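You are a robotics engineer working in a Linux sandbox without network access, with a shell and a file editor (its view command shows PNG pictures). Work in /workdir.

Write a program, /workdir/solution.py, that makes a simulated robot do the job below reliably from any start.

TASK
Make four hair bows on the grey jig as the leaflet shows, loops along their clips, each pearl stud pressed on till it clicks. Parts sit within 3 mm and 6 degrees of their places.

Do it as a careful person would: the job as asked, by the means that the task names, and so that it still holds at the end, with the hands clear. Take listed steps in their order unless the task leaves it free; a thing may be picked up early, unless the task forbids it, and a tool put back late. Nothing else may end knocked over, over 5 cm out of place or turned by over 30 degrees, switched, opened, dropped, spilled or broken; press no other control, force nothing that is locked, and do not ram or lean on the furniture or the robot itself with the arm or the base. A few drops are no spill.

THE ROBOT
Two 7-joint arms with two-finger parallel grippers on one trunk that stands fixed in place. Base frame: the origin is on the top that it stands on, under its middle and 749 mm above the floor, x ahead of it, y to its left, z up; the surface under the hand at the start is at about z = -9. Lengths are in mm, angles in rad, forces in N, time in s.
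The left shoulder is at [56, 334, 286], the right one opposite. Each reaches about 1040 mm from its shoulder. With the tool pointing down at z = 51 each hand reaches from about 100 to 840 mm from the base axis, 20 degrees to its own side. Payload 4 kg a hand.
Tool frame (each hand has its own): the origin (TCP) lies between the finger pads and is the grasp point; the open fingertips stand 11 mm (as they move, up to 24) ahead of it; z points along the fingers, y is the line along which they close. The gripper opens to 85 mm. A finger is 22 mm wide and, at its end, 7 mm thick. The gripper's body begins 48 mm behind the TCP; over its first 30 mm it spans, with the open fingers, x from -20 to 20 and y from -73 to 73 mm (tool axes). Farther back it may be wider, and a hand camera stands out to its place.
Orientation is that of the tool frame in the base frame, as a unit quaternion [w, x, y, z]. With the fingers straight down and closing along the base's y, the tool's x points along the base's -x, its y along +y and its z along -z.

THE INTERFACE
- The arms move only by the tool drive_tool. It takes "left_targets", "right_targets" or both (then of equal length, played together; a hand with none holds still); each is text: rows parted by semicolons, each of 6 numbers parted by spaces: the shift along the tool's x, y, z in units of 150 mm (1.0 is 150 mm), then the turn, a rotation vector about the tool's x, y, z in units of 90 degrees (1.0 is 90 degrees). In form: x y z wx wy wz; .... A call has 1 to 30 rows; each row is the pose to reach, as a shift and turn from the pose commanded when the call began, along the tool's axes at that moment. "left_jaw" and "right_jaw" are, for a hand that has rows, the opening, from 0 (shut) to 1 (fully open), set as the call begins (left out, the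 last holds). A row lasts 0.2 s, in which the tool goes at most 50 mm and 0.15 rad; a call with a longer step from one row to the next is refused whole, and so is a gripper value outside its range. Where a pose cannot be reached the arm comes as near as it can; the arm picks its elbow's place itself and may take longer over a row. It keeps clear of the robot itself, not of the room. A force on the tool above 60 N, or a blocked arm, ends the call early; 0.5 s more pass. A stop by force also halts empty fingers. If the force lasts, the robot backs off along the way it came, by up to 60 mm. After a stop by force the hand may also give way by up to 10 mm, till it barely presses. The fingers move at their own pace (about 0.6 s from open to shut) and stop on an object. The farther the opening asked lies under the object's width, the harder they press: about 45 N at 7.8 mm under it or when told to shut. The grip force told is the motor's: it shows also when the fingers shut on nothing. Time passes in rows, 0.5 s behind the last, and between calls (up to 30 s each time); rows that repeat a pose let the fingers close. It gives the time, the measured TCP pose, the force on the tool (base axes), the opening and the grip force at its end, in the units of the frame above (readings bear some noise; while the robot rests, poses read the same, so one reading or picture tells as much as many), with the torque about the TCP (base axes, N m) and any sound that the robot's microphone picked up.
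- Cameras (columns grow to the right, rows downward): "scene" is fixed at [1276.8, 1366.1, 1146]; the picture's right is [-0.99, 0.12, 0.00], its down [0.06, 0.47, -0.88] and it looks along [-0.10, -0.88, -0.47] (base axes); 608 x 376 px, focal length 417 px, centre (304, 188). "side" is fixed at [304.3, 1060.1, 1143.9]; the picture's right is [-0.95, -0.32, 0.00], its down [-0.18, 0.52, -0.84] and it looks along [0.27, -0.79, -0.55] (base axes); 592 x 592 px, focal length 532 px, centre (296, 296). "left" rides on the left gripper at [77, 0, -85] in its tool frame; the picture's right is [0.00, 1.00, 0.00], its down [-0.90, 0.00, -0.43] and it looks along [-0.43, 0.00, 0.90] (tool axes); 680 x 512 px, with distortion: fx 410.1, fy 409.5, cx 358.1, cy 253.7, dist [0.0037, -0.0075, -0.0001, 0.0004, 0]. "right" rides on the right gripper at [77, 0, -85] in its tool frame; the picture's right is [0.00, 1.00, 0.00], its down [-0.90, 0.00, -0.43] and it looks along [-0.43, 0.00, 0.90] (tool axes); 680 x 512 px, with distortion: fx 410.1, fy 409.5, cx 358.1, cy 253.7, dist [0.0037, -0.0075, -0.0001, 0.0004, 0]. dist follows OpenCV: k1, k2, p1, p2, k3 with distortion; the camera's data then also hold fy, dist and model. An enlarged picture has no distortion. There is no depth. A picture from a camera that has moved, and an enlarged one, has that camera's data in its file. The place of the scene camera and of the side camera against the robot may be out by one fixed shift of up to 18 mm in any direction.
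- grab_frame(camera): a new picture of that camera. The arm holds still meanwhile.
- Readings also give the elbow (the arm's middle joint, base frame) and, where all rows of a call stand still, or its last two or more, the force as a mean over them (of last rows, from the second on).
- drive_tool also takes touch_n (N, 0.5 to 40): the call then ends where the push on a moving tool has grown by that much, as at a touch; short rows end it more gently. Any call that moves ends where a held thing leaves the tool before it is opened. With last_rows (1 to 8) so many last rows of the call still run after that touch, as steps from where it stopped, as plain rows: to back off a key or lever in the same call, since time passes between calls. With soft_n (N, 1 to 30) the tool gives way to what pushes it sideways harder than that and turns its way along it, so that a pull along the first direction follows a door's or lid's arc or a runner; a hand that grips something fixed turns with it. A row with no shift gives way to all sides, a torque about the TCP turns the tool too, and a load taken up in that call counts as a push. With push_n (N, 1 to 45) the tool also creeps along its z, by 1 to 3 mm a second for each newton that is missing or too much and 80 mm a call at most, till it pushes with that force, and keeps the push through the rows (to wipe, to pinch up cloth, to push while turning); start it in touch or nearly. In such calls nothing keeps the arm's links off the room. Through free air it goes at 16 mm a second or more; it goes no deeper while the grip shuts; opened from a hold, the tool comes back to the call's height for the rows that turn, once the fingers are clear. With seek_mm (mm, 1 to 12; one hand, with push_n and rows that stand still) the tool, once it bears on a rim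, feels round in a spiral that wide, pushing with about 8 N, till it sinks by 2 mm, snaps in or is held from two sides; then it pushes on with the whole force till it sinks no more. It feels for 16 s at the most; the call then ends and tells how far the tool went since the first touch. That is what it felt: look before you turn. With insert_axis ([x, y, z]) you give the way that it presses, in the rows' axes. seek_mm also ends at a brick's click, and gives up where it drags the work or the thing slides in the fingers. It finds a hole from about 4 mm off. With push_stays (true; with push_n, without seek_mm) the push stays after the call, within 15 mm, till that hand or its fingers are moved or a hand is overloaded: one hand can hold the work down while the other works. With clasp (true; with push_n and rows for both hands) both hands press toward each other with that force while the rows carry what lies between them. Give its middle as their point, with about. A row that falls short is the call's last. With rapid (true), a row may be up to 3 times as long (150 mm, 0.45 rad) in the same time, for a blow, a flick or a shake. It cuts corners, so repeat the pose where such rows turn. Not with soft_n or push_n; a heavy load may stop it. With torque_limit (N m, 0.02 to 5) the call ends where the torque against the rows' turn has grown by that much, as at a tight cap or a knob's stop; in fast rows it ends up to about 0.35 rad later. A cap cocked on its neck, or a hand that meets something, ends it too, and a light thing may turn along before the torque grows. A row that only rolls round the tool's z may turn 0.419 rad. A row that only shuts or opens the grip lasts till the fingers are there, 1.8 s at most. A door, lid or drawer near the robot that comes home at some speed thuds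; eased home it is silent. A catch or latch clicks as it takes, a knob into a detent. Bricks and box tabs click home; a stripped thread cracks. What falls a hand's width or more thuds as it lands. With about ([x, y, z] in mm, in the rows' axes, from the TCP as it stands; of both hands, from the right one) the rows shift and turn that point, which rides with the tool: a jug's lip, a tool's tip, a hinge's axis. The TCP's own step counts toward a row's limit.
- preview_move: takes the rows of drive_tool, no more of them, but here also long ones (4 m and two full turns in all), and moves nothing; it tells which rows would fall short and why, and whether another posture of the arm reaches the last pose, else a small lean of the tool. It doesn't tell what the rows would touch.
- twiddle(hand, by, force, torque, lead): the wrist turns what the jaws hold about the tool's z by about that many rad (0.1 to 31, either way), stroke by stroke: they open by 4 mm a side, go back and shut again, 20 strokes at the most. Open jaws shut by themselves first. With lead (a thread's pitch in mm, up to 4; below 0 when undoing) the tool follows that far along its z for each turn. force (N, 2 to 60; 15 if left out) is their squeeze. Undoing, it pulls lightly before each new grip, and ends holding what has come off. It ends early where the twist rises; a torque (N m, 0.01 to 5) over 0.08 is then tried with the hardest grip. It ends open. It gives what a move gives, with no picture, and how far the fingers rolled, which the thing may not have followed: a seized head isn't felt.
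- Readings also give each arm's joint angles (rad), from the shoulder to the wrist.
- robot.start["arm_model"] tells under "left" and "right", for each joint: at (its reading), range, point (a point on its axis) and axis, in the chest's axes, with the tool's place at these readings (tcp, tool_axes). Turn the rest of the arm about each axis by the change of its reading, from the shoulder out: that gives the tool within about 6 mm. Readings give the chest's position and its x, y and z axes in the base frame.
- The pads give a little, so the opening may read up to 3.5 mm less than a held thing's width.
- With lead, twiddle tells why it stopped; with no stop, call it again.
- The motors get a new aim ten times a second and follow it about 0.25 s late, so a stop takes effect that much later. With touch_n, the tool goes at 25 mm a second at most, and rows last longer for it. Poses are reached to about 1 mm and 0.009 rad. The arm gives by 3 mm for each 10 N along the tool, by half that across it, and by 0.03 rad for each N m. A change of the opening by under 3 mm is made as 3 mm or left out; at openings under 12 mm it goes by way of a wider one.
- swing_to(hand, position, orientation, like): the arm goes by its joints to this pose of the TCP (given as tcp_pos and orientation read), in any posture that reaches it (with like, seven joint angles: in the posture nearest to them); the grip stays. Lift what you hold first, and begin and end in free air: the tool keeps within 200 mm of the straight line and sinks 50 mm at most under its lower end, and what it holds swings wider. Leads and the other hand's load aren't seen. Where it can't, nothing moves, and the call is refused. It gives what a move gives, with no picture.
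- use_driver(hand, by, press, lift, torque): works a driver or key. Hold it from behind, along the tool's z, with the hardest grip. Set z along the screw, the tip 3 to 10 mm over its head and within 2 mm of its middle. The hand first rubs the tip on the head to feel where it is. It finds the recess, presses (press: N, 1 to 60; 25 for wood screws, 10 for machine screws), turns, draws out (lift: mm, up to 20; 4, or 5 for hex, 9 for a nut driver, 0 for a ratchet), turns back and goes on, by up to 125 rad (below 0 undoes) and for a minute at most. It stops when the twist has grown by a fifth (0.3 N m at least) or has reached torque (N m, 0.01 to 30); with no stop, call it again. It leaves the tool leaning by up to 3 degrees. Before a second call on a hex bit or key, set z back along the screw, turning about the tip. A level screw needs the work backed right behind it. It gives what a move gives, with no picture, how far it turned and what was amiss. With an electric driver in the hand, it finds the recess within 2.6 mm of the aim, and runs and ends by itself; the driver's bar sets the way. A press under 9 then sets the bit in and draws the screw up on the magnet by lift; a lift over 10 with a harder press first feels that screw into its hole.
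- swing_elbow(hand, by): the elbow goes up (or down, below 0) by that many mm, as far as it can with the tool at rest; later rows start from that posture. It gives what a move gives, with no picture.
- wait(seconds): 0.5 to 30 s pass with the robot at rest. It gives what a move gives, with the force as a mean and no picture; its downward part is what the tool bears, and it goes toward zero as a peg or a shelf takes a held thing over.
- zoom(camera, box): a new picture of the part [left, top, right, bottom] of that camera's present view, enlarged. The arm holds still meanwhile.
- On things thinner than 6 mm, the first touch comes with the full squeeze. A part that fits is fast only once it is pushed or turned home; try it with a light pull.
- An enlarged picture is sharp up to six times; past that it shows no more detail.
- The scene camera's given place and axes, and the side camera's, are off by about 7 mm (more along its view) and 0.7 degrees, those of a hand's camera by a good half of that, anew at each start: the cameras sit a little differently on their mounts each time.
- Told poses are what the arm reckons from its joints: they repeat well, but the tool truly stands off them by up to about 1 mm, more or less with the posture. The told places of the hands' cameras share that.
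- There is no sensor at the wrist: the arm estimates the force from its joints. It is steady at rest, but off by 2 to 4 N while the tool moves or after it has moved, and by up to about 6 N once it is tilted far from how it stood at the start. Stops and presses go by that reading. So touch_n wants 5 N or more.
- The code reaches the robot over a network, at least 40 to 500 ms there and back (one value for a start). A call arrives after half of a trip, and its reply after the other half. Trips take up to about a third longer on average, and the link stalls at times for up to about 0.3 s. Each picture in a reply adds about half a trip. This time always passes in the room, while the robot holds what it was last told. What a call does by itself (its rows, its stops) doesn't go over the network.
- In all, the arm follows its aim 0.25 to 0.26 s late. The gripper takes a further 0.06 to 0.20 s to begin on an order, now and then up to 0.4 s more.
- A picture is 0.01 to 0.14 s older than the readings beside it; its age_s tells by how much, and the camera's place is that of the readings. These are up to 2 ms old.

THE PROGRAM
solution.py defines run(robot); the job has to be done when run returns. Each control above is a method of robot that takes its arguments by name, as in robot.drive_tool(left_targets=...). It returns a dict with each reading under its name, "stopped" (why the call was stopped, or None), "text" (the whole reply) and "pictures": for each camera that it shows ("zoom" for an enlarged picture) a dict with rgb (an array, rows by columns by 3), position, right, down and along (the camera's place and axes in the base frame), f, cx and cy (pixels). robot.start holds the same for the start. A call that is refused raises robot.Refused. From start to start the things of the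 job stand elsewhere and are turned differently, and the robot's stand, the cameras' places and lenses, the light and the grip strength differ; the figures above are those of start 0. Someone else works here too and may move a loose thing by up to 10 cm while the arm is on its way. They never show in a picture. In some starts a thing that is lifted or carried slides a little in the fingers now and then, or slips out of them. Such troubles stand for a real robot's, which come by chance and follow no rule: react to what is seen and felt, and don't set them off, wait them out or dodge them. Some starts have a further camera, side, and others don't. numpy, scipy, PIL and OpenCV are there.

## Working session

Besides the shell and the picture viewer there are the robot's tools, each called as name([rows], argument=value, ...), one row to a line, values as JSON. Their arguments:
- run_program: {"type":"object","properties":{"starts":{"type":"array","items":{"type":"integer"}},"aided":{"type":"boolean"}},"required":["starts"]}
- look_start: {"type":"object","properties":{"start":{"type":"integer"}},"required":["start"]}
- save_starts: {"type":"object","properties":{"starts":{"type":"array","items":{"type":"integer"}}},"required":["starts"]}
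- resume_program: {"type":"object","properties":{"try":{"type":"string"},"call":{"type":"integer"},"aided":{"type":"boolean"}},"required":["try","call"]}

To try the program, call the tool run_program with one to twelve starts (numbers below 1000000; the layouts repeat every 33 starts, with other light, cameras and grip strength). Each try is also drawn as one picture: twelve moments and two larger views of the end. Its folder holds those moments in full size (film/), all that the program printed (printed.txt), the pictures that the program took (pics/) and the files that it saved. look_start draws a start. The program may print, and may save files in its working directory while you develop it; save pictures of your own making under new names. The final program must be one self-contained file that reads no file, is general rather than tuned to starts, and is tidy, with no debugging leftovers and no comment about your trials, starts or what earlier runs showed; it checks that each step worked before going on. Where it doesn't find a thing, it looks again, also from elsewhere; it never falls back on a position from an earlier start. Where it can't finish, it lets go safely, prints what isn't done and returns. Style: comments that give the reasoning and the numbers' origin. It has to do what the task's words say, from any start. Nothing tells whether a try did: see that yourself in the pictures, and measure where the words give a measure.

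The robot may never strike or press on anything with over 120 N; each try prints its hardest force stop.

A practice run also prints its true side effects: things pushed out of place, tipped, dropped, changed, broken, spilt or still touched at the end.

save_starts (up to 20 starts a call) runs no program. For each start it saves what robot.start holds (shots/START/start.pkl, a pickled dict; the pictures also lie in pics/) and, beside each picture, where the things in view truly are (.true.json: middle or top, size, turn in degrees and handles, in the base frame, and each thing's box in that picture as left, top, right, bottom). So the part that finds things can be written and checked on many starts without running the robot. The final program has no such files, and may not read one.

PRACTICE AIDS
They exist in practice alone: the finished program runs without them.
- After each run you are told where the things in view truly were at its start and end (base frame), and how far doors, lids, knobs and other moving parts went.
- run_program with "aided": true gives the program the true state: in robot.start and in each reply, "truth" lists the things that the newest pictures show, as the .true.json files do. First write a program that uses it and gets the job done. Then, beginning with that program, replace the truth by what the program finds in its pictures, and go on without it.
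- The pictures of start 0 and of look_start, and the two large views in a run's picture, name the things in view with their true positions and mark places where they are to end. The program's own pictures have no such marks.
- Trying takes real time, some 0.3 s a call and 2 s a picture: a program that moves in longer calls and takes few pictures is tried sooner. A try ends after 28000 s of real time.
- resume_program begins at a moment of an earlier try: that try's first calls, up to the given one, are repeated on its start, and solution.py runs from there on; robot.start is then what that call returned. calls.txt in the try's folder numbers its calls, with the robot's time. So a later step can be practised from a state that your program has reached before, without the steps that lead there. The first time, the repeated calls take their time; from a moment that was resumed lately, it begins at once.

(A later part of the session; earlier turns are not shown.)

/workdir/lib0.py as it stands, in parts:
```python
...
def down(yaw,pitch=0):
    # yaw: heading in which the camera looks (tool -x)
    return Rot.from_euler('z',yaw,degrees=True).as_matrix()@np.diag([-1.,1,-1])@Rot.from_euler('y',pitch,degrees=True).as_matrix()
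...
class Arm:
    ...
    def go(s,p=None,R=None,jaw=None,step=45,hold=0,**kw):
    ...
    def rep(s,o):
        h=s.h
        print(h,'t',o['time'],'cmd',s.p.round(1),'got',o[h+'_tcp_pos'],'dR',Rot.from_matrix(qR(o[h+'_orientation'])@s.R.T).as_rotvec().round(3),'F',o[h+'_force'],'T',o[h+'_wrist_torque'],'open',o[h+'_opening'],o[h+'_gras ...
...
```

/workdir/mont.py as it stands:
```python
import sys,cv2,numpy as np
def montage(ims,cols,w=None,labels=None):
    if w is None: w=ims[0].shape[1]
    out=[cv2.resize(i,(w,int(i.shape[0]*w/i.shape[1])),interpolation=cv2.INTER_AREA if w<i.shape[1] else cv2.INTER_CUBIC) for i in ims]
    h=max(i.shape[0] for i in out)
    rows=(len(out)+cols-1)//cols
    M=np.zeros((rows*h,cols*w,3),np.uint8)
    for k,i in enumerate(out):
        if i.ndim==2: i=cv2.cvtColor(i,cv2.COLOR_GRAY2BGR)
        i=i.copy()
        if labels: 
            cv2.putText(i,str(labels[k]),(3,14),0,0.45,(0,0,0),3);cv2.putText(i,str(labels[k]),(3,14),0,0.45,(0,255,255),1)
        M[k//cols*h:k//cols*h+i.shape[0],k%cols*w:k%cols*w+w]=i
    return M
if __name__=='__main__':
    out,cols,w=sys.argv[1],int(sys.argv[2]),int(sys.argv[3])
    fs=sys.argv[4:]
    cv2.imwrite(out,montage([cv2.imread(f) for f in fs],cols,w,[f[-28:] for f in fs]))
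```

run_program(starts=[0,5,3], aided=true)

```text
start 0: the program crashed; ended at 37 s after 33 calls; force stops 0; side effects: none; picture: runs/005_start0/film.png
truly, at the start (base frame, mm): bow jig middle [446.0, -50.0, 2.0], turned 137.0 degrees; bow clip middle [553.0, -390.0, 12.0], turned -128.0 degrees; large ribbon loop middle [674.0, -163.0, 5.0], turned 147.0 degrees; small ribbon loop middle [260.0, 95.0, 4.0], turned 134.0 degrees; bow clip middle [719.0, -278.0, 20.0], turned 123.0 degrees; large ribbon loop middle [703.0, -112.0, 5.0], turned 149.0 degrees; small ribbon loop middle [222.0, 63.0, 4.0], turned 135.0 degrees; bow clip middle [776.0, -252.0, 20.0], turned -24.0 degrees; large ribbon loop middle [616.0, -263.0, 5.0], turned 151.0 degrees; small ribbon loop middle [354.0, 174.0, 4.0], turned -60.0 degrees; bow clip middle [754.0, -310.0, 20.0], turned -122.0 degrees; large ribbon loop middle [645.0, -213.0, 5.0], turned 153.0 degrees; small ribbon loop middle [306.0, 143.0, 4.0], turned 129.0 degrees; pearl stud middle [245.0, 182.0, 7.0], turned 168.0 degrees; pearl stud middle [350.0, 292.0, -1.0], turned -150.0 degrees; pearl stud middle [268.0, 262.0, 7.0], turned 157.0 degrees
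truly, at the end (base frame, mm): bow jig middle [446.0, -50.0, 2.0], turned 137.0 degrees; bow clip middle [553.0, -390.0, 12.0], turned -128.0 degrees; large ribbon loop middle [674.0, -163.0, 5.0], turned 147.0 degrees; small ribbon loop middle [260.0, 95.0, 4.0], turned 134.0 degrees; bow clip middle [719.0, -278.0, 20.0], turned 123.0 degrees; large ribbon loop middle [703.0, -112.0, 5.0], turned 149.0 degrees; small ribbon loop middle [222.0, 63.0, 4.0], turned 135.0 degrees; bow clip middle [776.0, -252.0, 20.0], turned -24.0 degrees; large ribbon loop middle [616.0, -263.0, 5.0], turned 151.0 degrees; small ribbon loop middle [354.0, 174.0, 4.0], turned -60.0 degrees; bow clip middle [754.0, -310.0, 20.0], turned -122.0 degrees; large ribbon loop middle [645.0, -213.0, 5.0], turned 153.0 degrees; small ribbon loop middle [306.0, 143.0, 4.0], turned 129.0 degrees; pearl stud middle [245.0, 182.0, 7.0], turned 168.0 degrees; pearl stud middle [350.0, 292.0, -1.0], turned -150.0 degrees; pearl stud middle [268.0, 262.0, 7.0], turned 157.0 degrees
[0.848, 0.52, 0.396, 1.08, -0.192, 1.578, 0.29] None ["right joints allow a turn about the tool's z of: [3.84, -2.967]"] []
right t 29.0 cmd [ 600. -330.  340.] got [600.6, -329.9, 339.9] dR [0.002 0.001 0.   ] F [0.1, -2.5, 1.3] T [0.33, 0.1, 0.06] open 85.2 0.0 q [0.222, 0.585, 0.471, 0.984, -0.255, 1.623, 0.955] None ["right joints allow a turn about the tool's z of: [4.363, -2.269]"] []
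left t 31.8 cmd [476. -20. 340.] got [649.0, 78.7, 338.7] dR [-0.002 -0.006  0.429] F [0.1, 1.8, -1.2] T [-0.34, 0.0, 0.0] open 85.2 0.1 q [0.379, 1.065, -1.342, 0.079, 1.302, 2.053, 3.033] None ['left hand out of reach, approached as far as the arm can: row 8 (row 8: joint 4, 6, 7 at its end (1 is at the shoulder); short by 10.0 mm and 0.017 rad)', "left joints allow a turn about the tool's z of: [0.0, -6.109]"] []
left t 33.8 cmd [475.2 -79.2 237.8] got [649.9, 75.2, 329.5] dR [-0.14  -0.217  0.429] F [0.9, 0.5, 0.0] T [-0.07, 0.11, -0.07] open 85.2 0.1 q [0.393, 1.077, -1.211, 0.054, 1.183, 2.051, 3.044] None ['left hand out of reach, approached as far as the arm can: row 1 (row 1: joint 4, 6, 7 at its end (1 is at the shoulder); short by 29.0 mm and 0.07 rad)', "left joints allow a turn about the tool's z of: [0.0, -6.109]"] []
zoom [14, 0, 246, 80] {'position': array([578.7, 101. , 415.1]), 'right': array([ 0.348 ,  0.9375, -0.0023]), 'down': array([ 0.849 , -0.3141,  0.4248]), 'along': array([ 0.3976, -0.1498, -0.9053]), 'f': 1191.0, 'cx': 1005.5, 'cy': 792.3, 'age_s': 0.048, 'rgb': (513, 680, 3)}
left t 36.7 cmd [439.4 -43.4 163.9] got [621.4, 86.2, 245.0] dR [-0.138 -0.213  0.434] F [0.9, -1.1, -0.2] T [0.17, 0.02, -0.04] open 85.2 0.1 q [-0.188, 0.918, -1.354, 1.367, 1.126, 1.278, 2.361] None ["left joints allow a turn about the tool's z of: [0.698, -6.283]"] []
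Traceback (most recent call last):
  File "solution.py", line 64, in run
    keep('calz',zoom_at(robot,A.h,p,J,95))
                ~~~~~~~^^^^^^^^^^^^^^^^^^
  File "solution.py", line 41, in zoom_at
    o=robot.zoom(camera=cam,box=b); z=o['pictures']['zoom']
Refused: -6 is not a number from 0 to 512

start 5: the program ran to its end; ended at 99 s after 75 calls; force stops 0; side effects: none; picture: runs/005_start5/film.png
truly, at the start (base frame, mm): bow jig middle [472.0, 10.0, 3.0], turned -140.0 degrees; bow clip middle [693.0, -272.0, 21.0], turned 127.0 degrees; large ribbon loop middle [723.0, -110.0, 6.0], turned 121.0 degrees; small ribbon loop middle [278.0, 134.0, 6.0], turned 136.0 degrees; bow clip middle [769.0, -249.0, 21.0], turned -7.0 degrees; large ribbon loop middle [771.0, -78.0, 6.0], turned 123.0 degrees; small ribbon loop middle [235.0, 96.0, 6.0], turned 133.0 degrees; bow clip middle [778.0, -188.0, 21.0], turned -148.0 degrees; large ribbon loop middle [595.0, -443.0, -2.0], turned 148.0 degrees; small ribbon loop middle [381.0, 200.0, 7.0], turned -123.0 degrees; bow clip middle [837.0, -175.0, 21.0], turned 121.0 degrees; large ribbon loop middle [675.0, -142.0, 6.0], turned 127.0 degrees; small ribbon loop middle [322.0, 172.0, 6.0], turned 127.0 degrees; pearl stud middle [318.0, 237.0, 8.0], turned -117.0 degrees; bow leaflet middle [347.0, -249.0, 125.0], turned 133.0 degrees; stud parts board middle [270.0, 187.0, -1.0], turned 131.0 degrees
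truly, at the end (base frame, mm): bow jig middle [472.0, 10.0, 3.0], turned -140.0 degrees; bow clip middle [693.0, -272.0, 21.0], turned 127.0 degrees; large ribbon loop middle [723.0, -110.0, 6.0], turned 121.0 degrees; small ribbon loop middle [278.0, 134.0, 6.0], turned 136.0 degrees; bow clip middle [769.0, -249.0, 21.0], turned -7.0 degrees; large ribbon loop middle [771.0, -78.0, 6.0], turned 123.0 degrees; small ribbon loop middle [235.0, 96.0, 6.0], turned 133.0 degrees; bow clip middle [778.0, -188.0, 21.0], turned -148.0 degrees; large ribbon loop middle [595.0, -443.0, -2.0], turned 148.0 degrees; small ribbon loop middle [381.0, 200.0, 7.0], turned -123.0 degrees; bow clip middle [837.0, -175.0, 21.0], turned 121.0 degrees; large ribbon loop middle [675.0, -142.0, 6.0], turned 127.0 degrees; small ribbon loop middle [322.0, 172.0, 6.0], turned 127.0 degrees; pearl stud middle [313.0, 307.0, 8.0], turned -159.0 degrees; pearl stud middle [318.0, 237.0, 8.0], turned -117.0 degrees; stud parts board middle [270.0, 187.0, -1.0], turned 131.0 degrees
 -0.433, 0.805, -1.096] stopped in row 18 (left hand): the force on the tool changed by as much as was asked; the commanded pose now lies on the row's line, as far along as the tool got ["left joints allow a turn about the tool's z of: [5.236, -2.443]", "stopped in row 18 (left hand): the force on the tool changed by as much as was asked; the commanded pose now lies on the row's line, as far along as the tool got"] []
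left t 83.5 cmd [472.5   9.9  32.6] got [472.4, 9.9, 32.6] dR [0. 0. 0.] F [0.2, -1.8, 1.2] T [0.12, -0.11, 0.03] open 0.0 31.6 q [0.902, 0.848, 0.412, 1.583, -0.433, 0.805, -1.096] None [] []
left t 84.7 cmd [472.  10.  80.] got [471.5, 9.6, 80.3] dR [0. 0. 0.] F [0.0, -0.6, -0.7] T [0.09, 0.02, 0.08] open 0.0 30.4 q [0.922, 0.77, 0.443, 1.559, -0.393, 0.904, -1.127] None ["left joints allow a turn about the tool's z of: [5.236, -2.443]"] []
left t 87.4 cmd [480. 300. 200.] got [479.7, 298.9, 199.1] dR [-0.001  0.002  0.   ] F [-1.0, -0.7, -0.6] T [0.21, -0.22, 0.03] open 0.0 30.8 q [0.456, 0.405, 0.532, 1.77, -0.234, 1.033, -0.623] None ["left joints allow a turn about the tool's z of: [5.061, -3.316]"] []
left t 90.4 cmd [480. 300. 200.] got [479.6, 300.2, 200.1] dR [-0.001  0.002  0.   ] F [-0.4, -1.5, -0.5] T [0.32, -0.13, 0.02] open 85.3 0.1 q [0.452, 0.403, 0.532, 1.768, -0.234, 1.037, -0.621] None ["left joints allow a turn about the tool's z of: [5.061, -3.316]"] []
left t 92.6 cmd [480. 300. 200.] got [479.6, 300.1, 200.1] dR [-0.001  0.002  0.   ] F [-0.4, -1.5, -0.4] T [0.33, -0.12, 0.01] open 56.5 0.2 q [0.454, 0.403, 0.532, 1.768, -0.234, 1.037, -0.621] None ["left joints allow a turn about the tool's z of: [5.061, -3.316]"] []
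left t 94.7 cmd [480. 300. 200.] got [479.6, 300.1, 200.1] dR [-0.001  0.002  0.   ] F [-0.4, -1.5, -0.5] T [0.33, -0.13, 0.02] open 30.2 0.0 q [0.454, 0.403, 0.532, 1.768, -0.234, 1.037, -0.621] None ["left joints allow a turn about the tool's z of: [5.061, -3.316]"] []
left t 96.7 cmd [480. 300. 200.] got [479.6, 300.1, 200.1] dR [-0.001  0.002  0.   ] F [-0.4, -1.5, -0.4] T [0.33, -0.12, 0.02] open 14.4 0.0 q [0.454, 0.403, 0.532, 1.768, -0.234, 1.037, -0.621] None ["left joints allow a turn about the tool's z of: [5.061, -3.316]"] []
left t 98.7 cmd [480. 300. 200.] got [479.6, 300.1, 200.1] dR [-0.001  0.002  0.   ] F [-0.5, -1.4, -0.4] T [0.32, -0.14, 0.02] open 0.0 30.3 q [0.454, 0.403, 0.532, 1.768, -0.234, 1.037, -0.621] None ["left joints allow a turn about the tool's z of: [5.061, -3.316]"] []

start 3: the program ran to its end; ended at 106 s after 75 calls; force stops 0; side effects: none; picture: runs/005_start3/film.png
truly, at the start (base frame, mm): bow jig middle [469.0, -62.0, 3.0], turned 135.0 degrees; bow clip middle [683.0, -336.0, 21.0], turned 126.0 degrees; large ribbon loop middle [716.0, -175.0, 6.0], turned 120.0 degrees; small ribbon loop middle [277.0, 115.0, 6.0], turned 143.0 degrees; bow clip middle [720.0, -312.0, 21.0], turned -47.0 degrees; large ribbon loop middle [765.0, -143.0, 6.0], turned 122.0 degrees; small ribbon loop middle [238.0, 72.0, 6.0], turned 140.0 degrees; bow clip middle [780.0, -273.0, 21.0], turned 122.0 degrees; large ribbon loop middle [596.0, -423.0, -2.0], turned -40.0 degrees; small ribbon loop middle [355.0, 201.0, 6.0], turned 137.0 degrees; bow clip middle [829.0, -241.0, 21.0], turned 120.0 degrees; large ribbon loop middle [675.0, -242.0, 6.0], turned 144.0 degrees; small ribbon loop middle [397.0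, 278.0, -2.0], turned 148.0 degrees; pearl stud middle [335.0, 104.0, 8.0], turned -136.0 degrees; pearl stud middle [326.0, 315.0, 0.0], turned 76.0 degrees; pearl stud middle [175.0, 112.0, 8.0], turned 170.0 degrees
truly, at the end (base frame, mm): bow jig middle [469.0, -62.0, 3.0], turned 135.0 degrees; bow clip middle [683.0, -336.0, 21.0], turned 126.0 degrees; large ribbon loop middle [716.0, -175.0, 6.0], turned 120.0 degrees; small ribbon loop middle [277.0, 115.0, 6.0], turned 143.0 degrees; bow clip middle [720.0, -312.0, 21.0], turned -47.0 degrees; large ribbon loop middle [765.0, -143.0, 6.0], turned 122.0 degrees; small ribbon loop middle [238.0, 72.0, 6.0], turned 140.0 degrees; bow clip middle [780.0, -273.0, 21.0], turned 122.0 degrees; large ribbon loop middle [596.0, -423.0, -2.0], turned -40.0 degrees; small ribbon loop middle [355.0, 201.0, 6.0], turned 137.0 degrees; bow clip middle [829.0, -241.0, 21.0], turned 120.0 degrees; large ribbon loop middle [675.0, -242.0, 6.0], turned 144.0 degrees; small ribbon loop middle [397.0, 278.0, -2.0], turned 148.0 degrees; pearl stud middle [335.0, 104.0, 8.0], turned -136.0 degrees; pearl stud middle [326.0, 315.0, 0.0], turned 76.0 degrees; pearl stud middle [175.0, 112.0, 8.0], turned 170.0 degrees
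 t 87.8 cmd [469. -62.  15.] got [663.1, 112.2, 85.2] dR [-0.63   0.568  2.733] F [-2.2, 0.8, 0.5] T [-0.1, -0.07, 0.08] open 0.0 51.1 q [2.62, -1.58, 1.421, 1.686, 1.735, 1.15, 1.463] None ["left joints allow a turn about the tool's z of: [1.571, -4.887]"] []
left t 89.0 cmd [469. -62.  15.] got [663.1, 112.3, 85.4] dR [-0.63   0.568  2.733] F [-2.3, 0.7, 0.6] T [-0.09, -0.07, 0.1] open 0.0 50.9 q [2.618, -1.58, 1.421, 1.686, 1.735, 1.148, 1.463] None [] []
left t 90.1 cmd [469. -62.  80.] got [639.0, 140.6, 139.5] dR [-0.633  0.57   2.732] F [-1.4, 0.6, 1.3] T [0.08, -0.01, -0.1] open 0.0 50.9 q [2.543, -1.499, 1.337, 1.756, 1.632, 1.215, 1.459] None ["left joints allow a turn about the tool's z of: [1.571, -4.538]"] []
left t 93.1 cmd [480. 300. 200.] got [472.0, -107.3, 332.4] dR [-0.629  0.567  2.729] F [-1.1, 0.5, 1.5] T [-0.12, -0.02, 0.04] open 0.0 51.2 q [3.063, -0.745, 1.606, 1.604, 1.124, 1.047, 1.054] None ['left hand out of reach, approached as far as the arm can: row 9 (row 9: joint 1 at its end (1 is at the shoulder); short by 27.0 mm and 0.0 rad)', "left joints allow a turn about the tool's z of: [1.92, -4.189]"] []
left t 95.7 cmd [480. 300. 200.] got [472.1, -107.2, 332.0] dR [-0.629  0.567  2.729] F [-1.0, 0.6, 1.6] T [-0.12, 0.0, 0.02] open 85.1 0.0 q [3.061, -0.747, 1.606, 1.604, 1.124, 1.045, 1.054] None ["left joints allow a turn about the tool's z of: [1.92, -4.189]"] []
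left t 98.2 cmd [480. 300. 200.] got [472.1, -107.2, 332.0] dR [-0.629  0.567  2.729] F [-1.1, 0.6, 1.6] T [-0.13, -0.01, 0.03] open 56.4 0.0 q [3.061, -0.747, 1.606, 1.604, 1.124, 1.045, 1.054] None ["left joints allow a turn about the tool's z of: [1.92, -4.189]"] []
left t 100.7 cmd [480. 300. 200.] got [472.1, -107.2, 332.0] dR [-0.629  0.567  2.729] F [-1.0, 0.6, 1.6] T [-0.11, -0.02, 0.03] open 30.4 0.1 q [3.061, -0.747, 1.606, 1.604, 1.124, 1.045, 1.054] None ["left joints allow a turn about the tool's z of: [1.92, -4.189]"] []
left t 103.0 cmd [480. 300. 200.] got [472.1, -107.2, 332.0] dR [-0.629  0.567  2.729] F [-1.1, 0.5, 1.6] T [-0.1, -0.02, 0.04] open 14.5 0.1 q [3.061, -0.747, 1.606, 1.604, 1.124, 1.045, 1.054] None ["left joints allow a turn about the tool's z of: [1.92, -4.189]"] []
left t 105.6 cmd [480. 300. 200.] got [472.1, -107.2, 332.0] dR [-0.629  0.567  2.729] F [-1.1, 0.5, 1.4] T [-0.11, -0.03, 0.03] open 0.0 51.3 q [3.061, -0.747, 1.606, 1.604, 1.124, 1.045, 1.054] None ["left joints allow a turn about the tool's z of: [1.92, -4.189]"] []
```

```bash
cd /workdir; ls runs; ls -la runs/004*; df -h . | tail -1; cut -c1-260 runs/004_start0/printed.txt
```

```text
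002_start0
003_start0
005_start0
005_start3
005_start5
/dev/vda        252G  1.8G   80G   3% /ls: cannot access 'runs/004*': No such file or directory
cut: runs/004_start0/printed.txt: No such file or directory
```

```bash
cd /workdir && ls runs/005_start5 | head; grep -v ^zoom runs/005_start5/printed.txt | sed -e 's/ T \[[^]]*\]//' | cut -c1-215 | head -38
```

```text
calls.txt
film
film.png
log.pkl
pics
printed.txt
solution.py
left t 3.0 cmd [420. 380. 330.] got [419.6, 380.4, 329.8] dR [-0.004 -0.001 -0.007] F [0.5, -1.7, -0.6] open 85.3 0.1 q [0.435, 0.14, 0.679, 1.662, -0.094, 1.372, -1.307] None ["left joints allow a turn about the to
right t 4.0 cmd [375.9 -13.5 340. ] got [375.6, -13.7, 340.1] dR [ 0.002 -0.002  0.   ] F [1.2, -0.9, 2.0] open 85.3 0.1 q [0.745, 0.325, -0.054, 1.358, 0.017, 1.457, 2.342] None ["right joints allow a turn about th
right t 5.8 cmd [502.  40. 340.] got [501.7, 40.1, 339.9] dR [0.003 0.003 0.001] F [1.9, 0.3, 1.2] open 85.3 0.0 q [0.733, 0.677, 0.103, 0.78, -0.068, 1.688, 1.698] None ["right joints allow a turn about the tool's 
right t 7.4 cmd [501.2 -19.2 238.8] got [501.0, -19.5, 238.9] dR [-0.003  0.002  0.003] F [1.1, -0.4, 1.6] open 85.3 0.0 q [0.49, 0.653, 0.037, 1.182, -0.272, 1.403, 1.958] None ["right joints allow a turn about the
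right t 9.4 cmd [465.4  16.6 164.9] got [466.0, 16.5, 165.4] dR [ 0.001 -0.002 -0.001] F [1.0, -2.1, 1.8] open 85.3 0.1 q [0.86, 0.649, 0.182, 1.415, -0.026, 1.079, 1.651] None ["right joints allow a turn about the 
right t 13.1 cmd [516.1  54.1 203.4] got [515.7, 53.5, 203.1] dR [ 0.001 -0.001  0.001] F [0.6, -1.7, 1.5] open 85.3 0.1 q [0.824, 1.038, 0.478, 0.557, -0.353, 1.85, 0.218] None ["right joints allow a turn about the
right t 16.1 cmd [422.3 -39.7 158.8] got [421.6, -39.9, 158.9] dR [-0.004 -0.002  0.002] F [3.2, 1.8, 2.8] open 85.3 0.0 q [1.101, 0.361, 0.6, 2.147, -0.866, 0.38, 0.979] None ["right joints allow a turn about the t
right t 18.3 cmd [460.8  -1.2 126.9] got [460.7, -1.2, 127.0] dR [-0.001 -0.003  0.   ] F [1.1, -0.1, 2.2] open 85.3 0.0 q [1.121, 0.757, 0.752, 1.534, -0.56, 1.073, 0.552] None ["right joints allow a turn about the
right t 22.0 cmd [478.6   3.4 164.9] got [478.6, 3.3, 165.0] dR [ 0.002 -0.002 -0.001] F [0.4, -1.5, 1.9] open 85.3 0.0 q [1.171, 0.862, 1.086, 1.41, -0.833, 1.379, -0.822] None ["right joints allow a turn about the
right t 23.9 cmd [442.8  39.2 238.8] got [442.2, 38.8, 239.3] dR [-0.003 -0.002 -0.002] F [2.2, 0.0, 4.3] open 85.3 0.2 q [1.517, 0.873, 1.307, 1.311, -0.595, 1.424, -1.121] None ["right joints allow a turn about th
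right t 27.2 cmd [502.  40. 340.] got [502.2, 39.3, 339.8] dR [0.003 0.003 0.002] F [1.2, 1.0, 2.3] open 85.3 0.0 q [0.984, 0.737, 0.808, 0.798, -0.52, 1.759, 0.356] None ["right joints allow a turn about the tool's
right t 29.6 cmd [ 600. -330.  340.] got [600.5, -331.1, 340.3] dR [0.007 0.005 0.   ] F [0.2, -1.4, 3.4] open 85.3 0.1 q [0.374, 0.644, 0.848, 0.99, -0.476, 1.682, 1.094] None ["right joints allow a turn about the 
left t 32.6 cmd [502.  40. 340.] got [501.9, 40.6, 341.1] dR [ 0.001  0.002 -0.003] F [-0.1, -0.4, -1.4] open 85.3 0.0 q [0.965, 0.6, 0.803, 1.047, -0.419, 1.646, -2.642] None ["left joints allow a turn about the to
left t 35.0 cmd [501.2 -19.2 238.8] got [500.4, -18.8, 239.2] dR [ 0.001  0.003 -0.004] F [-0.4, -1.5, -0.3] open 85.3 0.1 q [0.906, 0.941, 0.726, 0.73, -0.478, 1.857, -2.784] None ["left joints allow a turn about t
left t 37.2 cmd [465.4  16.6 164.9] got [465.1, 16.7, 165.6] dR [0.    0.003 0.001] F [-0.3, -1.0, -0.4] open 85.3 0.1 q [1.246, 0.728, 1.021, 1.611, -0.721, 1.121, -2.409] None ["left joints allow a turn about the 
left t 40.9 cmd [516.1  54.1 203.4] got [515.7, 54.1, 203.8] dR [-0.     0.001 -0.001] F [-1.4, -1.6, -1.3] open 85.3 0.1 q [0.689, 0.712, 0.548, 1.271, -0.578, 1.421, -0.874] None ["left joints allow a turn about t
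left t 43.2 cmd [422.3 -39.7 158.8] got [422.3, -39.8, 159.4] dR [-0.002  0.001 -0.001] F [-0.2, -1.0, -0.1] open 85.3 0.0 q [1.503, 0.817, 0.852, 1.461, -0.166, 1.096, -1.539] None ["left joints allow a turn about 
left t 45.3 cmd [460.8  -1.2 126.9] got [460.5, -0.7, 126.8] dR [0.    0.    0.003] F [-1.0, -0.4, 0.1] open 85.3 0.1 q [1.038, 0.721, 0.597, 1.525, -0.447, 1.033, -1.115] None ["left joints allow a turn about the t
left t 49.0 cmd [478.6   3.4 164.9] got [478.0, 3.5, 165.6] dR [ 0.003 -0.004  0.   ] F [-1.8, -1.1, -0.4] open 85.3 0.0 q [0.785, 0.705, 0.211, 1.309, -0.124, 1.227, 0.215] None ["left joints allow a turn about the
left t 50.9 cmd [442.8  39.2 238.8] got [442.4, 39.8, 239.7] dR [0.    0.001 0.001] F [-0.4, -0.6, -0.8] open 85.3 0.0 q [0.763, 0.298, 0.187, 1.772, -0.145, 0.824, 0.279] None ["left joints allow a turn about the t
left t 54.2 cmd [502.  40. 340.] got [502.0, 40.5, 341.1] dR [0.    0.004 0.005] F [-0.3, -0.5, -0.6] open 85.3 0.1 q [0.852, 0.56, 0.553, 1.04, -0.284, 1.613, -1.173] None ["left joints allow a turn about the tool'
left t 56.1 cmd [472.  10.  80.] got [471.8, 10.0, 80.4] dR [0.    0.004 0.002] F [-0.3, -1.3, 0.1] open 85.3 0.1 q [0.932, 0.775, 0.463, 1.553, -0.408, 0.915, -1.117] None ["left joints allow a turn about the tool'
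left t 57.7 cmd [472.  10.  80.] got [471.7, 10.3, 80.6] dR [0.    0.004 0.002] F [-1.1, -1.2, -0.7] open 85.3 0.2 q [0.93, 0.773, 0.463, 1.555, -0.408, 0.913, -1.115] None ["left joints allow a turn about the tool'
left t 59.5 cmd [472.  10.  80.] got [471.7, 10.3, 80.5] dR [0.    0.004 0.002] F [-1.0, -1.3, -0.7] open 56.5 0.0 q [0.93, 0.773, 0.463, 1.555, -0.408, 0.913, -1.115] None ["left joints allow a turn about the tool'
left t 61.5 cmd [472.  10.  80.] got [471.7, 10.3, 80.5] dR [0.    0.004 0.002] F [-0.8, -1.0, -0.6] open 30.2 0.1 q [0.93, 0.773, 0.463, 1.555, -0.408, 0.913, -1.115] None ["left joints allow a turn about the tool'
left t 65.9 cmd [472.  10.  15.] got [471.8, 9.5, 32.4] dR [0.001 0.003 0.002] F [-0.7, -0.5, 1.2] open 30.2 0.1 q [0.909, 0.85, 0.424, 1.581, -0.445, 0.81, -1.089] stopped in row 19 (left hand): the force on the to
left t 67.0 cmd [471.8   9.5  32.4] got [471.7, 9.5, 32.4] dR [-0.003  0.001  0.   ] F [-0.8, -0.5, 1.2] open 30.2 0.0 q [0.909, 0.85, 0.424, 1.581, -0.445, 0.81, -1.089] None [] []
left t 68.0 cmd [472.  10.  80.] got [471.7, 10.2, 80.2] dR [-0.003  0.001  0.   ] F [0.2, -0.3, -1.4] open 30.2 0.1 q [0.929, 0.771, 0.457, 1.557, -0.403, 0.909, -1.119] None ["left joints allow a turn about the to
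left t 69.8 cmd [472.  10.  80.] got [471.9, 10.4, 79.8] dR [-0.003  0.001  0.   ] F [-0.6, 0.2, -1.2] open 14.4 0.1 q [0.927, 0.773, 0.456, 1.557, -0.403, 0.909, -1.119] None ["left joints allow a turn about the to
left t 74.0 cmd [472.  10.  15.] got [471.7, 10.7, 33.0] dR [0. 0. 0.] F [-0.9, -0.8, 2.0] open 14.4 0.1 q [0.906, 0.848, 0.419, 1.583, -0.438, 0.808, -1.091] stopped in row 18 (left hand): the force on the tool cha
left t 75.1 cmd [471.7  10.7  33. ] got [471.9, 10.5, 33.0] dR [0. 0. 0.] F [-0.4, -0.9, 1.3] open 14.4 0.0 q [0.906, 0.848, 0.419, 1.583, -0.438, 0.808, -1.091] None [] []
left t 76.2 cmd [472.  10.  80.] got [472.2, 9.7, 80.1] dR [-0.002 -0.001 -0.002] F [0.0, -1.3, -1.2] open 14.4 0.1 q [0.923, 0.771, 0.45, 1.555, -0.398, 0.908, -1.122] None ["left joints allow a turn about the tool
left t 78.2 cmd [472.  10.  80.] got [472.0, 10.0, 79.8] dR [-0.002 -0.001 -0.002] F [-1.4, -1.4, -0.7] open 0.0 30.2 q [0.923, 0.771, 0.45, 1.557, -0.398, 0.908, -1.122] None ["left joints allow a turn about the to
left t 82.4 cmd [472.  10.  15.] got [472.5, 9.9, 32.6] dR [-0.002 -0.001 -0.002] F [0.1, -1.5, 2.7] open 0.0 30.9 q [0.902, 0.848, 0.412, 1.583, -0.433, 0.805, -1.096] stopped in row 18 (left hand): the force on th
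left t 83.5 cmd [472.5   9.9  32.6] got [472.4, 9.9, 32.6] dR [0. 0. 0.] F [0.2, -1.8, 1.2] open 0.0 31.6 q [0.902, 0.848, 0.412, 1.583, -0.433, 0.805, -1.096] None [] []
left t 84.7 cmd [472.  10.  80.] got [471.5, 9.6, 80.3] dR [0. 0. 0.] F [0.0, -0.6, -0.7] open 0.0 30.4 q [0.922, 0.77, 0.443, 1.559, -0.393, 0.904, -1.127] None ["left joints allow a turn about the tool's z of: [5.
left t 87.4 cmd [480. 300. 200.] got [479.7, 298.9, 199.1] dR [-0.001  0.002  0.   ] F [-1.0, -0.7, -0.6] open 0.0 30.8 q [0.456, 0.405, 0.532, 1.77, -0.234, 1.033, -0.623] None ["left joints allow a turn about the 
left t 90.4 cmd [480. 300. 200.] got [479.6, 300.2, 200.1] dR [-0.001  0.002  0.   ] F [-0.4, -1.5, -0.5] open 85.3 0.1 q [0.452, 0.403, 0.532, 1.768, -0.234, 1.037, -0.621] None ["left joints allow a turn about the
```

```bash
cd /workdir && python3 - <<'E'
import pickle,cv2,numpy as np
from mont import montage
L=pickle.load(open('runs/005_start5/log.pkl','rb'))
ims=[list(o['pictures'].values())[0]['rgb'][...,::-1] for t,o in L if t in('cal','calz','fing')]
cv2.imwrite('tmp/m.png',montage([ims[i] for i in (0,1,8,9,12,13,29,30,31)],3,520))
E
```

```text
(no output)
```

View /workdir/tmp/m.png

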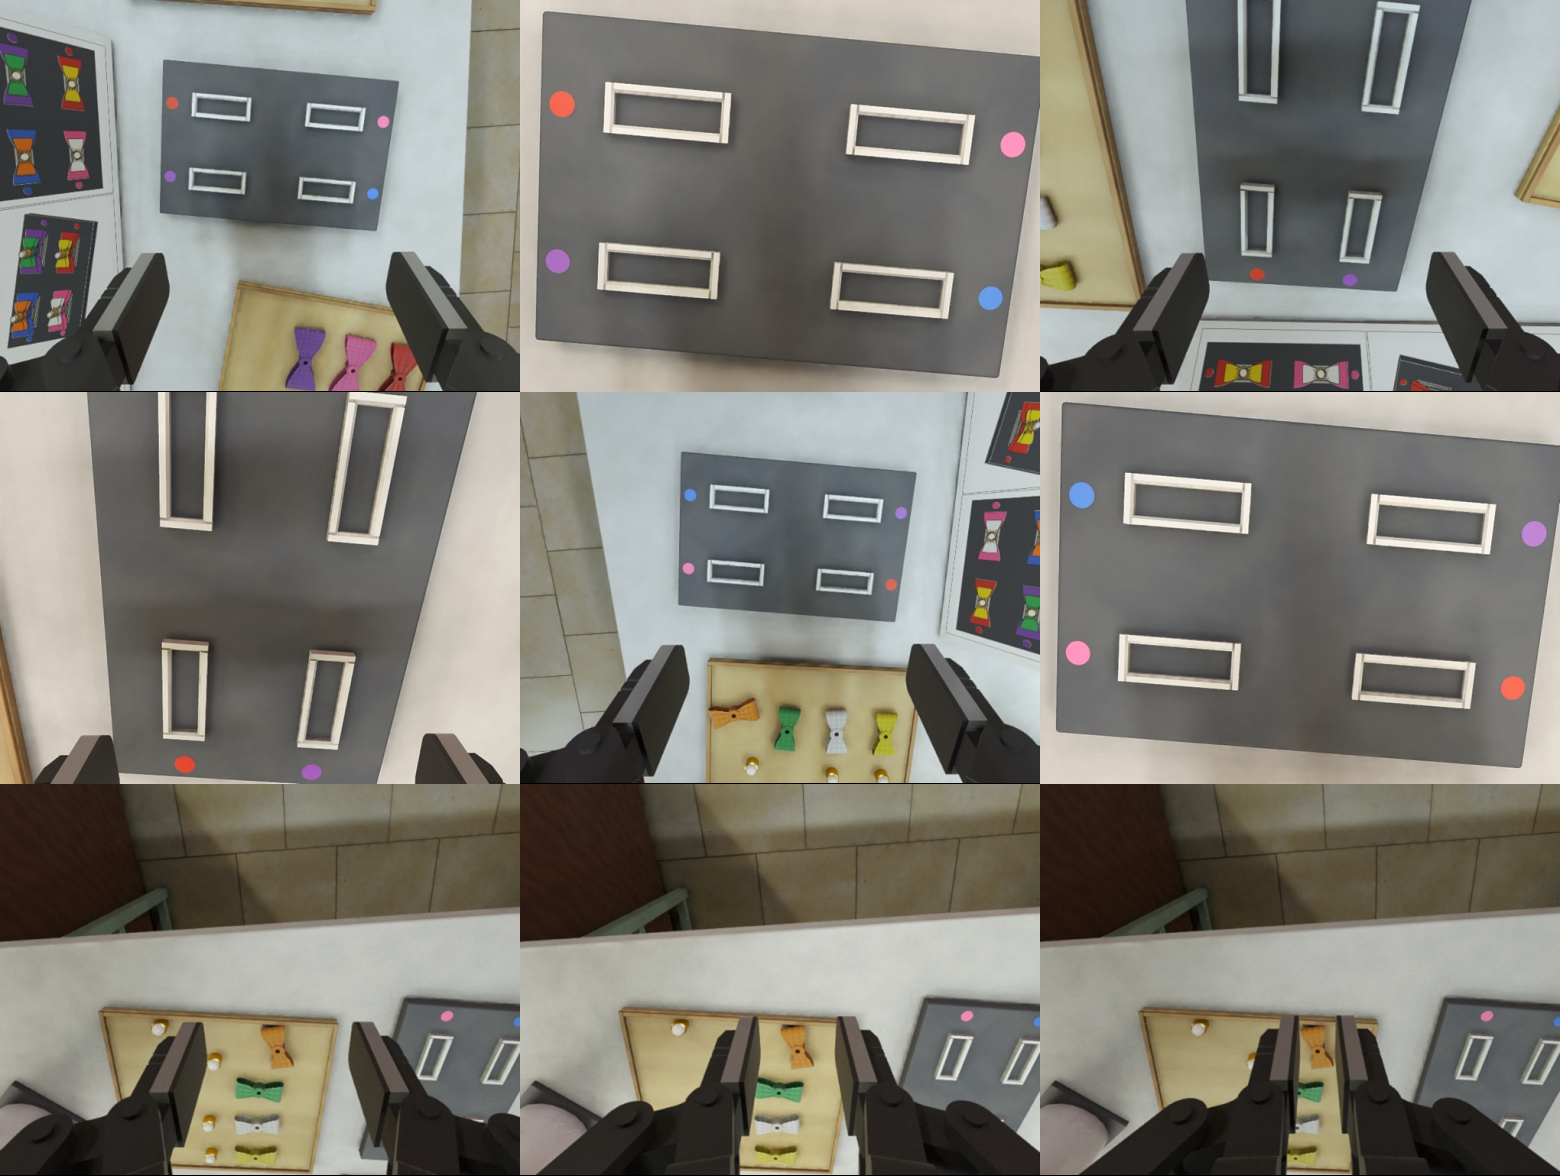

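```bash
cd /workdir && cat > cal0.py <<'E'
import pickle,cv2,numpy as np,json,glob,sys
from scipy.optimize import least_squares
from scipy.spatial.transform import Rotation as Rot
np.set_printoptions(precision=3,suppress=True,linewidth=160)
def load(f):
    p=json.load(open(f[:-4]+'.json')); p={k:(np.array(v) if isinstance(v,list) else v) for k,v in p.items()}; p['rgb']=cv2.imread(f)[...,::-1]; return p
def axes(p):
    A=np.stack([p['right'],p['down'],p['along']],1);u,s,v=np.linalg.svd(A);return u@v
def proj(p,X,c=np.zeros(6),off=-0.5):
    A=axes(p); pos=p['position']+A@c[:3]; A=A@Rot.from_rotvec(c[3:6]).as_matrix()
    d=(np.atleast_2d(X)-pos)@A; x,y=d[:,0]/d[:,2],d[:,1]/d[:,2]
    if 'dist' in p:
        k1,k2,p1,p2,k3=p['dist'];r=x*x+y*y;g=1+k1*r+k2*r*r
        x,y=x*g+2*p1*x*y+p2*(r+2*x*x),y*g+p1*(r+2*y*y)+2*p2*x*y
    return np.stack([p['cx']+p['f']*x,p['cy']+p.get('fy',p['f'])*y],1)+off
def dots(p,J,yaw):
    out=[]
    R=Rot.from_euler('z',yaw,degrees=True)
    im=p['rgb'].astype(np.float32); ch=cv2.GaussianBlur(im.max(2)-im.min(2),(0,0),1)
    n,lab,st,cen=cv2.connectedComponentsWithStats((ch>35).astype(np.uint8))
    for k,(a,b) in enumerate([(1,1),(1,-1),(-1,-1),(-1,1)]):
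        X=J+R.apply([a*110,b*40,0]);u=proj(p,X)[0];s=p['f']/((X-p['position'])@p['along'])
        for i in range(1,n):
            if np.linalg.norm(cen[i]-u)<14*s and 50*s*s<st[i,4]<220*s*s and st[i,0]>3 and st[i,1]>3 and st[i,0]+st[i,2]<676 and st[i,1]+st[i,3]<508:
                m=(lab==i).astype(np.uint8);d1=cv2.dilate(m,np.ones((7,7)));d2=cv2.dilate(m,np.ones((9,9)))
                g=im@np.array([.3,.59,.11]);bg=np.median(g[(d2>0)&(d1==0)]);fg=np.median(g[m>0])
                w=np.clip(((g-bg)/(fg-bg)-0.2)/0.6,0,1)*d1;yy,xx=np.indices(w.shape)
                out.append((k,np.array([(w*xx).sum(),(w*yy).sum()])/w.sum(),s,2*np.sqrt(w.sum()/np.pi)/s))
    return out
def calib(ps,J,yaw,v=True):
    obs=[(p,*d) for p in ps for d in dots(p,J,yaw)]
    R=Rot.from_euler('z',yaw,degrees=True)
    X0=np.array([J+R.apply([a*110,b*40,0]) for a,b in [(1,1),(1,-1),(-1,-1),(-1,1)]])
    def res(x): return np.concatenate([(proj(p,x[6:18].reshape(4,3)[k],x[:6])[0]+(x[18:20] if 'dist' in p else 0)-u)/s for p,k,u,s,_ in obs]+[x[18:]*1e-3])
    r=least_squares(res,np.r_[np.zeros(6),X0.ravel(),0,0],loss='soft_l1',f_scale=0.1,x_scale='jac')
    X=r.x[6:18].reshape(4,3)
    if v:
        print(len(obs),'cal',r.x[:3],np.degrees(r.x[3:6]),'plain px off',r.x[18:],'mad',np.median(abs(r.fun))*1.48,'dia',np.median([o[4] for o in obs]))
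        print(X.mean(0),X[:,2],np.linalg.norm(X-np.roll(X,1,0),axis=1))
        e=r.fun[:-2].reshape(-1,2)
        for p in ps:
            if 'dist' not in p: print('   ',np.array([e[i] for i,o in enumerate(obs) if o[0] is p]).ravel().round(2))
    return r.x[:6],X
if __name__=='__main__':
    L=pickle.load(open('runs/005_start5/log.pkl','rb'))
    ps=[list(o['pictures'].values())[0] for t,o in L if t in('cal','calz')]
    calib(ps[:14],np.array([472,10,4]),-140);calib(ps[14:],np.array([472,10,4]),-140)
    for d,J,y in (('0',[446,-50,3],137),('3',[469,-62,4],135)):
        calib([load(f) for f in sorted(glob.glob(f'runs/005_start{d}/pics/*.png'))[4:18]],np.array(J),y)
E
python3 cal0.py
cat > ik0.py <<'E'
import pickle,re,numpy as np
from scipy.spatial.transform import Rotation as Rot
np.set_printoptions(precision=3,suppress=True,linewidth=160)
s=pickle.load(open('runs/005_start5/log.pkl','rb'))[0][1]
def fk(m,q):
    R=np.eye(3);t=np.array(s['chest position']);P=[];A=[]
    for i in range(7):
        p=R@m['point'][i]+t;a=R@m['axis'][i];P.append(p);A.append(a)
        Q=Rot.from_rotvec(a*(q[i]-m['at'][i])).as_matrix();R=Q@R;t=Q@(t-p)+p
    return R@m['tcp']+t,R@np.array(m['tool_axes']).T,np.array(P),np.array(A)
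for h in('right','left'):
    m=s['arm_model'][h];q=np.array(m['at'])
    print(fk(m,np.zeros(7))[2].round(1).tolist(),fk(m,np.zeros(7))[0])
    for l in [l for l in open('runs/005_start5/printed.txt') if l.startswith(h)][:11]:
        q1=np.array(eval(re.search(r' q (\[.*?\])',l).group(1)));got=np.array(eval(re.search(r' got (\[.*?\])',l).group(1)))
        p0,R0,_,_=fk(m,q);p1,R1,P,_=fk(m,q1);w=Rot.from_matrix(R1@R0.T).as_rotvec()
        for f in np.linspace(0,1,20):
            for it in range(3):
                p,R,P,A=fk(m,q);Jm=np.r_[np.cross(A,p-P).T/1000,A.T]
                e=np.r_[(p0+(p1-p0)*f-p)/1000,Rot.from_matrix(Rot.from_rotvec(w*f).as_matrix()@R0@R.T).as_rotvec()]
                q=q+np.linalg.pinv(Jm)@e
        print(h,q-q1,(p1-got).round(1));q=q1
E
python3 ik0.py
```

```text
43 cal [-3.067 -1.342 -0.674] [0.31  0.366 0.03 ] plain px off [0.034 0.096] mad 0.07638699917022426 dia 12.159168553278901
[472.251   9.888   9.314] [9.334 9.528 9.244 9.15 ] [217.503  75.781 217.502  75.835]
    [ 0.08  0.02  0.09  0.02  0.1  -0.03  0.14 -0.01]
    [-0.11  0.   -0.14  0.05 -0.08 -0.04]
    [-0.04  0.26  0.03 -0.01]
    []
    [-0.01 -0.03]
    [ 0.01  0.08  0.06 -0.04  0.09 -0.08]
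    [-0.08 -0.02 -0.06 -0.01 -0.03 -0.01 -0.01 -0.02]
41 cal [-0.907 -0.538  6.674] [ 0.242 -0.133  0.116] plain px off [-0.055  0.154] mad 0.12873815548035536 dia 12.459873750195362
[473.147   9.155   8.569] [8.307 8.987 8.5   8.48 ] [217.595  75.64  217.381  75.815]
    [-0.12 -0.03 -0.14  0.   -0.04  0.01  0.   -0.01]
    [-0.1   0.04 -0.02  0.25  0.07 -0.02]
    [ 0.17  0.04 -0.14 -0.06]
    []
    [-0.02 -0.37]
    [ 0.07  0.3  -0.06 -0.06  0.01 -0.14]
    [ 0.    0.16  0.09 -0.03  0.2   0.    0.25  0.02]
38 cal [-2.046 -2.773 -0.937] [0.034 0.074 0.844] plain px off [-0.041  0.219] mad 0.11208304054440814 dia 11.891418151041755
[446.156 -49.894   8.205] [7.974 8.315 7.979 8.55 ] [217.888  76.07  218.102  75.978]
    []
    [0.14 0.03 0.12 0.4 ]
    [ 0.03  0.13  0.1   0.08 -0.12 -0.02]
    [-0.07  0.06 -0.12 -0.1  -0.05  0.16  0.04  0.1 ]
    [-0.01 -0.07 -0.08 -0.3  -0.05 -0.05]
    [ 0.05 -0.25  0.44 -0.3 ]
    []
38 cal [-2.862  2.746 -1.929] [-0.144  0.315 -0.443] plain px off [-0.058  0.108] mad 0.0848035176397345 dia 11.916746193116168
[468.615 -61.928   9.175] [9.252 9.272 8.969 9.206] [217.543  75.872 217.643  75.8  ]
    []
    [ 0.02  0.03  0.09 -0.08]
    [ 0.04  0.03 -0.06  0.13 -0.02  0.02]
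    [-0.17  0.08 -0.09  0.    0.05 -0.03  0.02  0.03]
    [ 0.06 -0.04  0.05 -0.06  0.14  0.  ]
    [-0.16  0.02 -0.07 -0.32]
    []
[[60.1, -329.8, 157.5], [60.1, -335.2, 285.8], [60.1, -341.5, 496.2], [60.1, -335.2, 706.6], [60.0, -328.8, 915.1], [60.0, -328.7, 1020.9], [60.0, -328.4, 1188.3]] [  59.941 -328.409 1330.418]
right [ 0.011 -0.001  0.015  0.    -0.005 -0.     0.005] [ 0.4 -0.3  0.2]
right [ 0.01  -0.     0.025  0.001 -0.016  0.001  0.008] [0.1 0.1 0. ]
right [-0.01   0.    -0.02  -0.001  0.011 -0.002 -0.008] [-0.3  0.1 -0. ]
right [-0.011 -0.001 -0.019 -0.001  0.013 -0.    -0.01 ] [ 0.2 -0.2  0.2]
right [ 0.004  0.001  0.017  0.    -0.013  0.002  0.005] [0.1 0.8 0.6]
right [-0.236 -0.029 -0.306 -0.008  0.271 -0.079 -0.26 ] [0.1 0.2 0.4]
right [ 0.006  0.004  0.013  0.    -0.01   0.004  0.007] [0.4 0.3 0.1]
right [ 0.001  0.001  0.002  0.    -0.001  0.001  0.001] [0.5 0.6 0.8]
right [-0.001 -0.001 -0.003 -0.     0.002 -0.001 -0.002] [ 0.4  0.6 -0.1]
right [ 0.003  0.002  0.01   0.    -0.006  0.002  0.003] [ 0.4 -0.2 -0.1]
right [-0.005 -0.003 -0.012 -0.     0.007 -0.002 -0.005] [0.3 0.9 0.4]
[[60.1, 330.2, 157.5], [60.1, 335.6, 285.8], [60.1, 341.9, 496.2], [60.1, 335.5, 706.6], [60.2, 329.1, 915.0], [60.1, 329.0, 1020.9], [60.1, 328.8, 1188.5]] [  60.174  328.858 1330.451]
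left [ 0.015  0.001  0.018  0.    -0.003  0.     0.004] [-0.2  0.  -0.3]
left [-0.081 -0.032 -0.185 -0.004  0.102 -0.027 -0.07 ] [-0.   0.1  0.4]
left [ 0.002  0.001  0.009  0.    -0.006  0.002  0.003] [-0.4 -0.4  0.2]
left [-0.132 -0.092 -0.267 -0.005  0.192 -0.1   -0.155] [0.2 0.5 0.1]
left [ 0.003  0.001  0.007  0.    -0.004  0.002  0.003] [0.1 0.3 0.3]
left [-0.005 -0.003 -0.011 -0.     0.009 -0.001 -0.007] [ 0.4 -0.5  0. ]
left [ 0.004  0.002  0.007  0.    -0.005  0.002  0.004] [0.7 0.6 0.2]
left [ 0.001  0.     0.002  0.    -0.001  0.     0.001] [-0.  -0.1  0.2]
left [ 0.008  0.     0.011  0.    -0.005  0.     0.004] [-0.4 -0.2 -0.2]
left [ 0.001  0.     0.002  0.    -0.001  0.     0.001] [0.1 0.7 0.5]
left [-0.002 -0.    -0.003 -0.     0.002 -0.001 -0.002] [-0.1 -0.  -0.2]
```

```bash
cd /workdir && cat lib0.py > solution.py; cat >> solution.py <<'E'
import sys,time
def run(robot):
    out=sys.stdout; sys.stdout=open('log.txt','w')
    L=Arm(robot,'left');R=Arm(robot,'right')
    for A in (L,R):
        t=time.time();o=robot.swing_elbow(hand=A.h,by=200);A.rep(o);print(o[A.h+'_elbow'],time.time()-t)
    o=robot.swing_elbow(hand='left',by=200);L.rep(o)
    for b in ([0,0,680,512],[100,0,580,330],[300,200,360,245]):
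        t=time.time();z=robot.zoom(camera='right',box=b)['pictures']['zoom'];print(b,z['f'],z['cx'],z['cy'],z['rgb'].shape,time.time()-t)
    t=time.time();R.go([480,-50,100],down(-60));print(time.time()-t)
    print(robot.preview_move(right_targets='0 0 0.1 0 0 0')['text'])
    print(robot.preview_move(right_targets='-3 0 0.1 0 0 0'))
    for k in range(4): R.go()
    for k in range(10): R.go(R.p+[0.2,0,0])
    for k in range(6): R.go(R.p+[0,-0.3,0])
    for k in range(6): R.go(R.p+[0,0,-2])
    for k in range(4):
        R.go(R.p+[0,0,-10],step=2);R.go(R.p+[0,0,10],step=10)
    sys.stdout.close();sys.stdout=out
E
```

```text
(no output)
```

run_program(starts=[3], aided=true)

```text
start 3: the program ran to its end; ended at 45 s after 43 calls; force stops 0; side effects: none; picture: runs/006_start3/film.png
truly, at the start (base frame, mm): bow jig middle [469.0, -62.0, 3.0], turned 135.0 degrees; bow clip middle [683.0, -336.0, 21.0], turned 126.0 degrees; large ribbon loop middle [716.0, -175.0, 6.0], turned 120.0 degrees; small ribbon loop middle [277.0, 115.0, 6.0], turned 143.0 degrees; bow clip middle [720.0, -312.0, 21.0], turned -47.0 degrees; large ribbon loop middle [765.0, -143.0, 6.0], turned 122.0 degrees; small ribbon loop middle [238.0, 72.0, 6.0], turned 140.0 degrees; bow clip middle [780.0, -273.0, 21.0], turned 122.0 degrees; large ribbon loop middle [596.0, -423.0, -2.0], turned -40.0 degrees; small ribbon loop middle [355.0, 201.0, 6.0], turned 137.0 degrees; bow clip middle [829.0, -241.0, 21.0], turned 120.0 degrees; large ribbon loop middle [675.0, -242.0, 6.0], turned 144.0 degrees; small ribbon loop middle [397.0, 278.0, -2.0], turned 148.0 degrees; pearl stud middle [335.0, 104.0, 8.0], turned -136.0 degrees; pearl stud middle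 [326.0, 315.0, 0.0], turned 76.0 degrees; pearl stud middle [175.0, 112.0, 8.0], turned 170.0 degrees
truly, at the end (base frame, mm): bow jig middle [469.0, -62.0, 3.0], turned 135.0 degrees; bow clip middle [683.0, -336.0, 21.0], turned 126.0 degrees; large ribbon loop middle [716.0, -175.0, 6.0], turned 120.0 degrees; small ribbon loop middle [277.0, 115.0, 6.0], turned 143.0 degrees; bow clip middle [720.0, -312.0, 21.0], turned -47.0 degrees; large ribbon loop middle [765.0, -143.0, 6.0], turned 122.0 degrees; small ribbon loop middle [238.0, 72.0, 6.0], turned 140.0 degrees; bow clip middle [780.0, -273.0, 21.0], turned 122.0 degrees; large ribbon loop middle [596.0, -423.0, -2.0], turned -40.0 degrees; small ribbon loop middle [355.0, 201.0, 6.0], turned 137.0 degrees; bow clip middle [829.0, -241.0, 21.0], turned 120.0 degrees; large ribbon loop middle [675.0, -242.0, 6.0], turned 144.0 degrees; small ribbon loop middle [397.0, 278.0, -2.0], turned 148.0 degrees; pearl stud middle [335.0, 104.0, 8.0], turned -136.0 degrees; pearl stud middle [326.0, 315.0, 0.0], turned 76.0 degrees; pearl stud middle [175.0, 112.0, 8.0], turned 170.0 degrees
```

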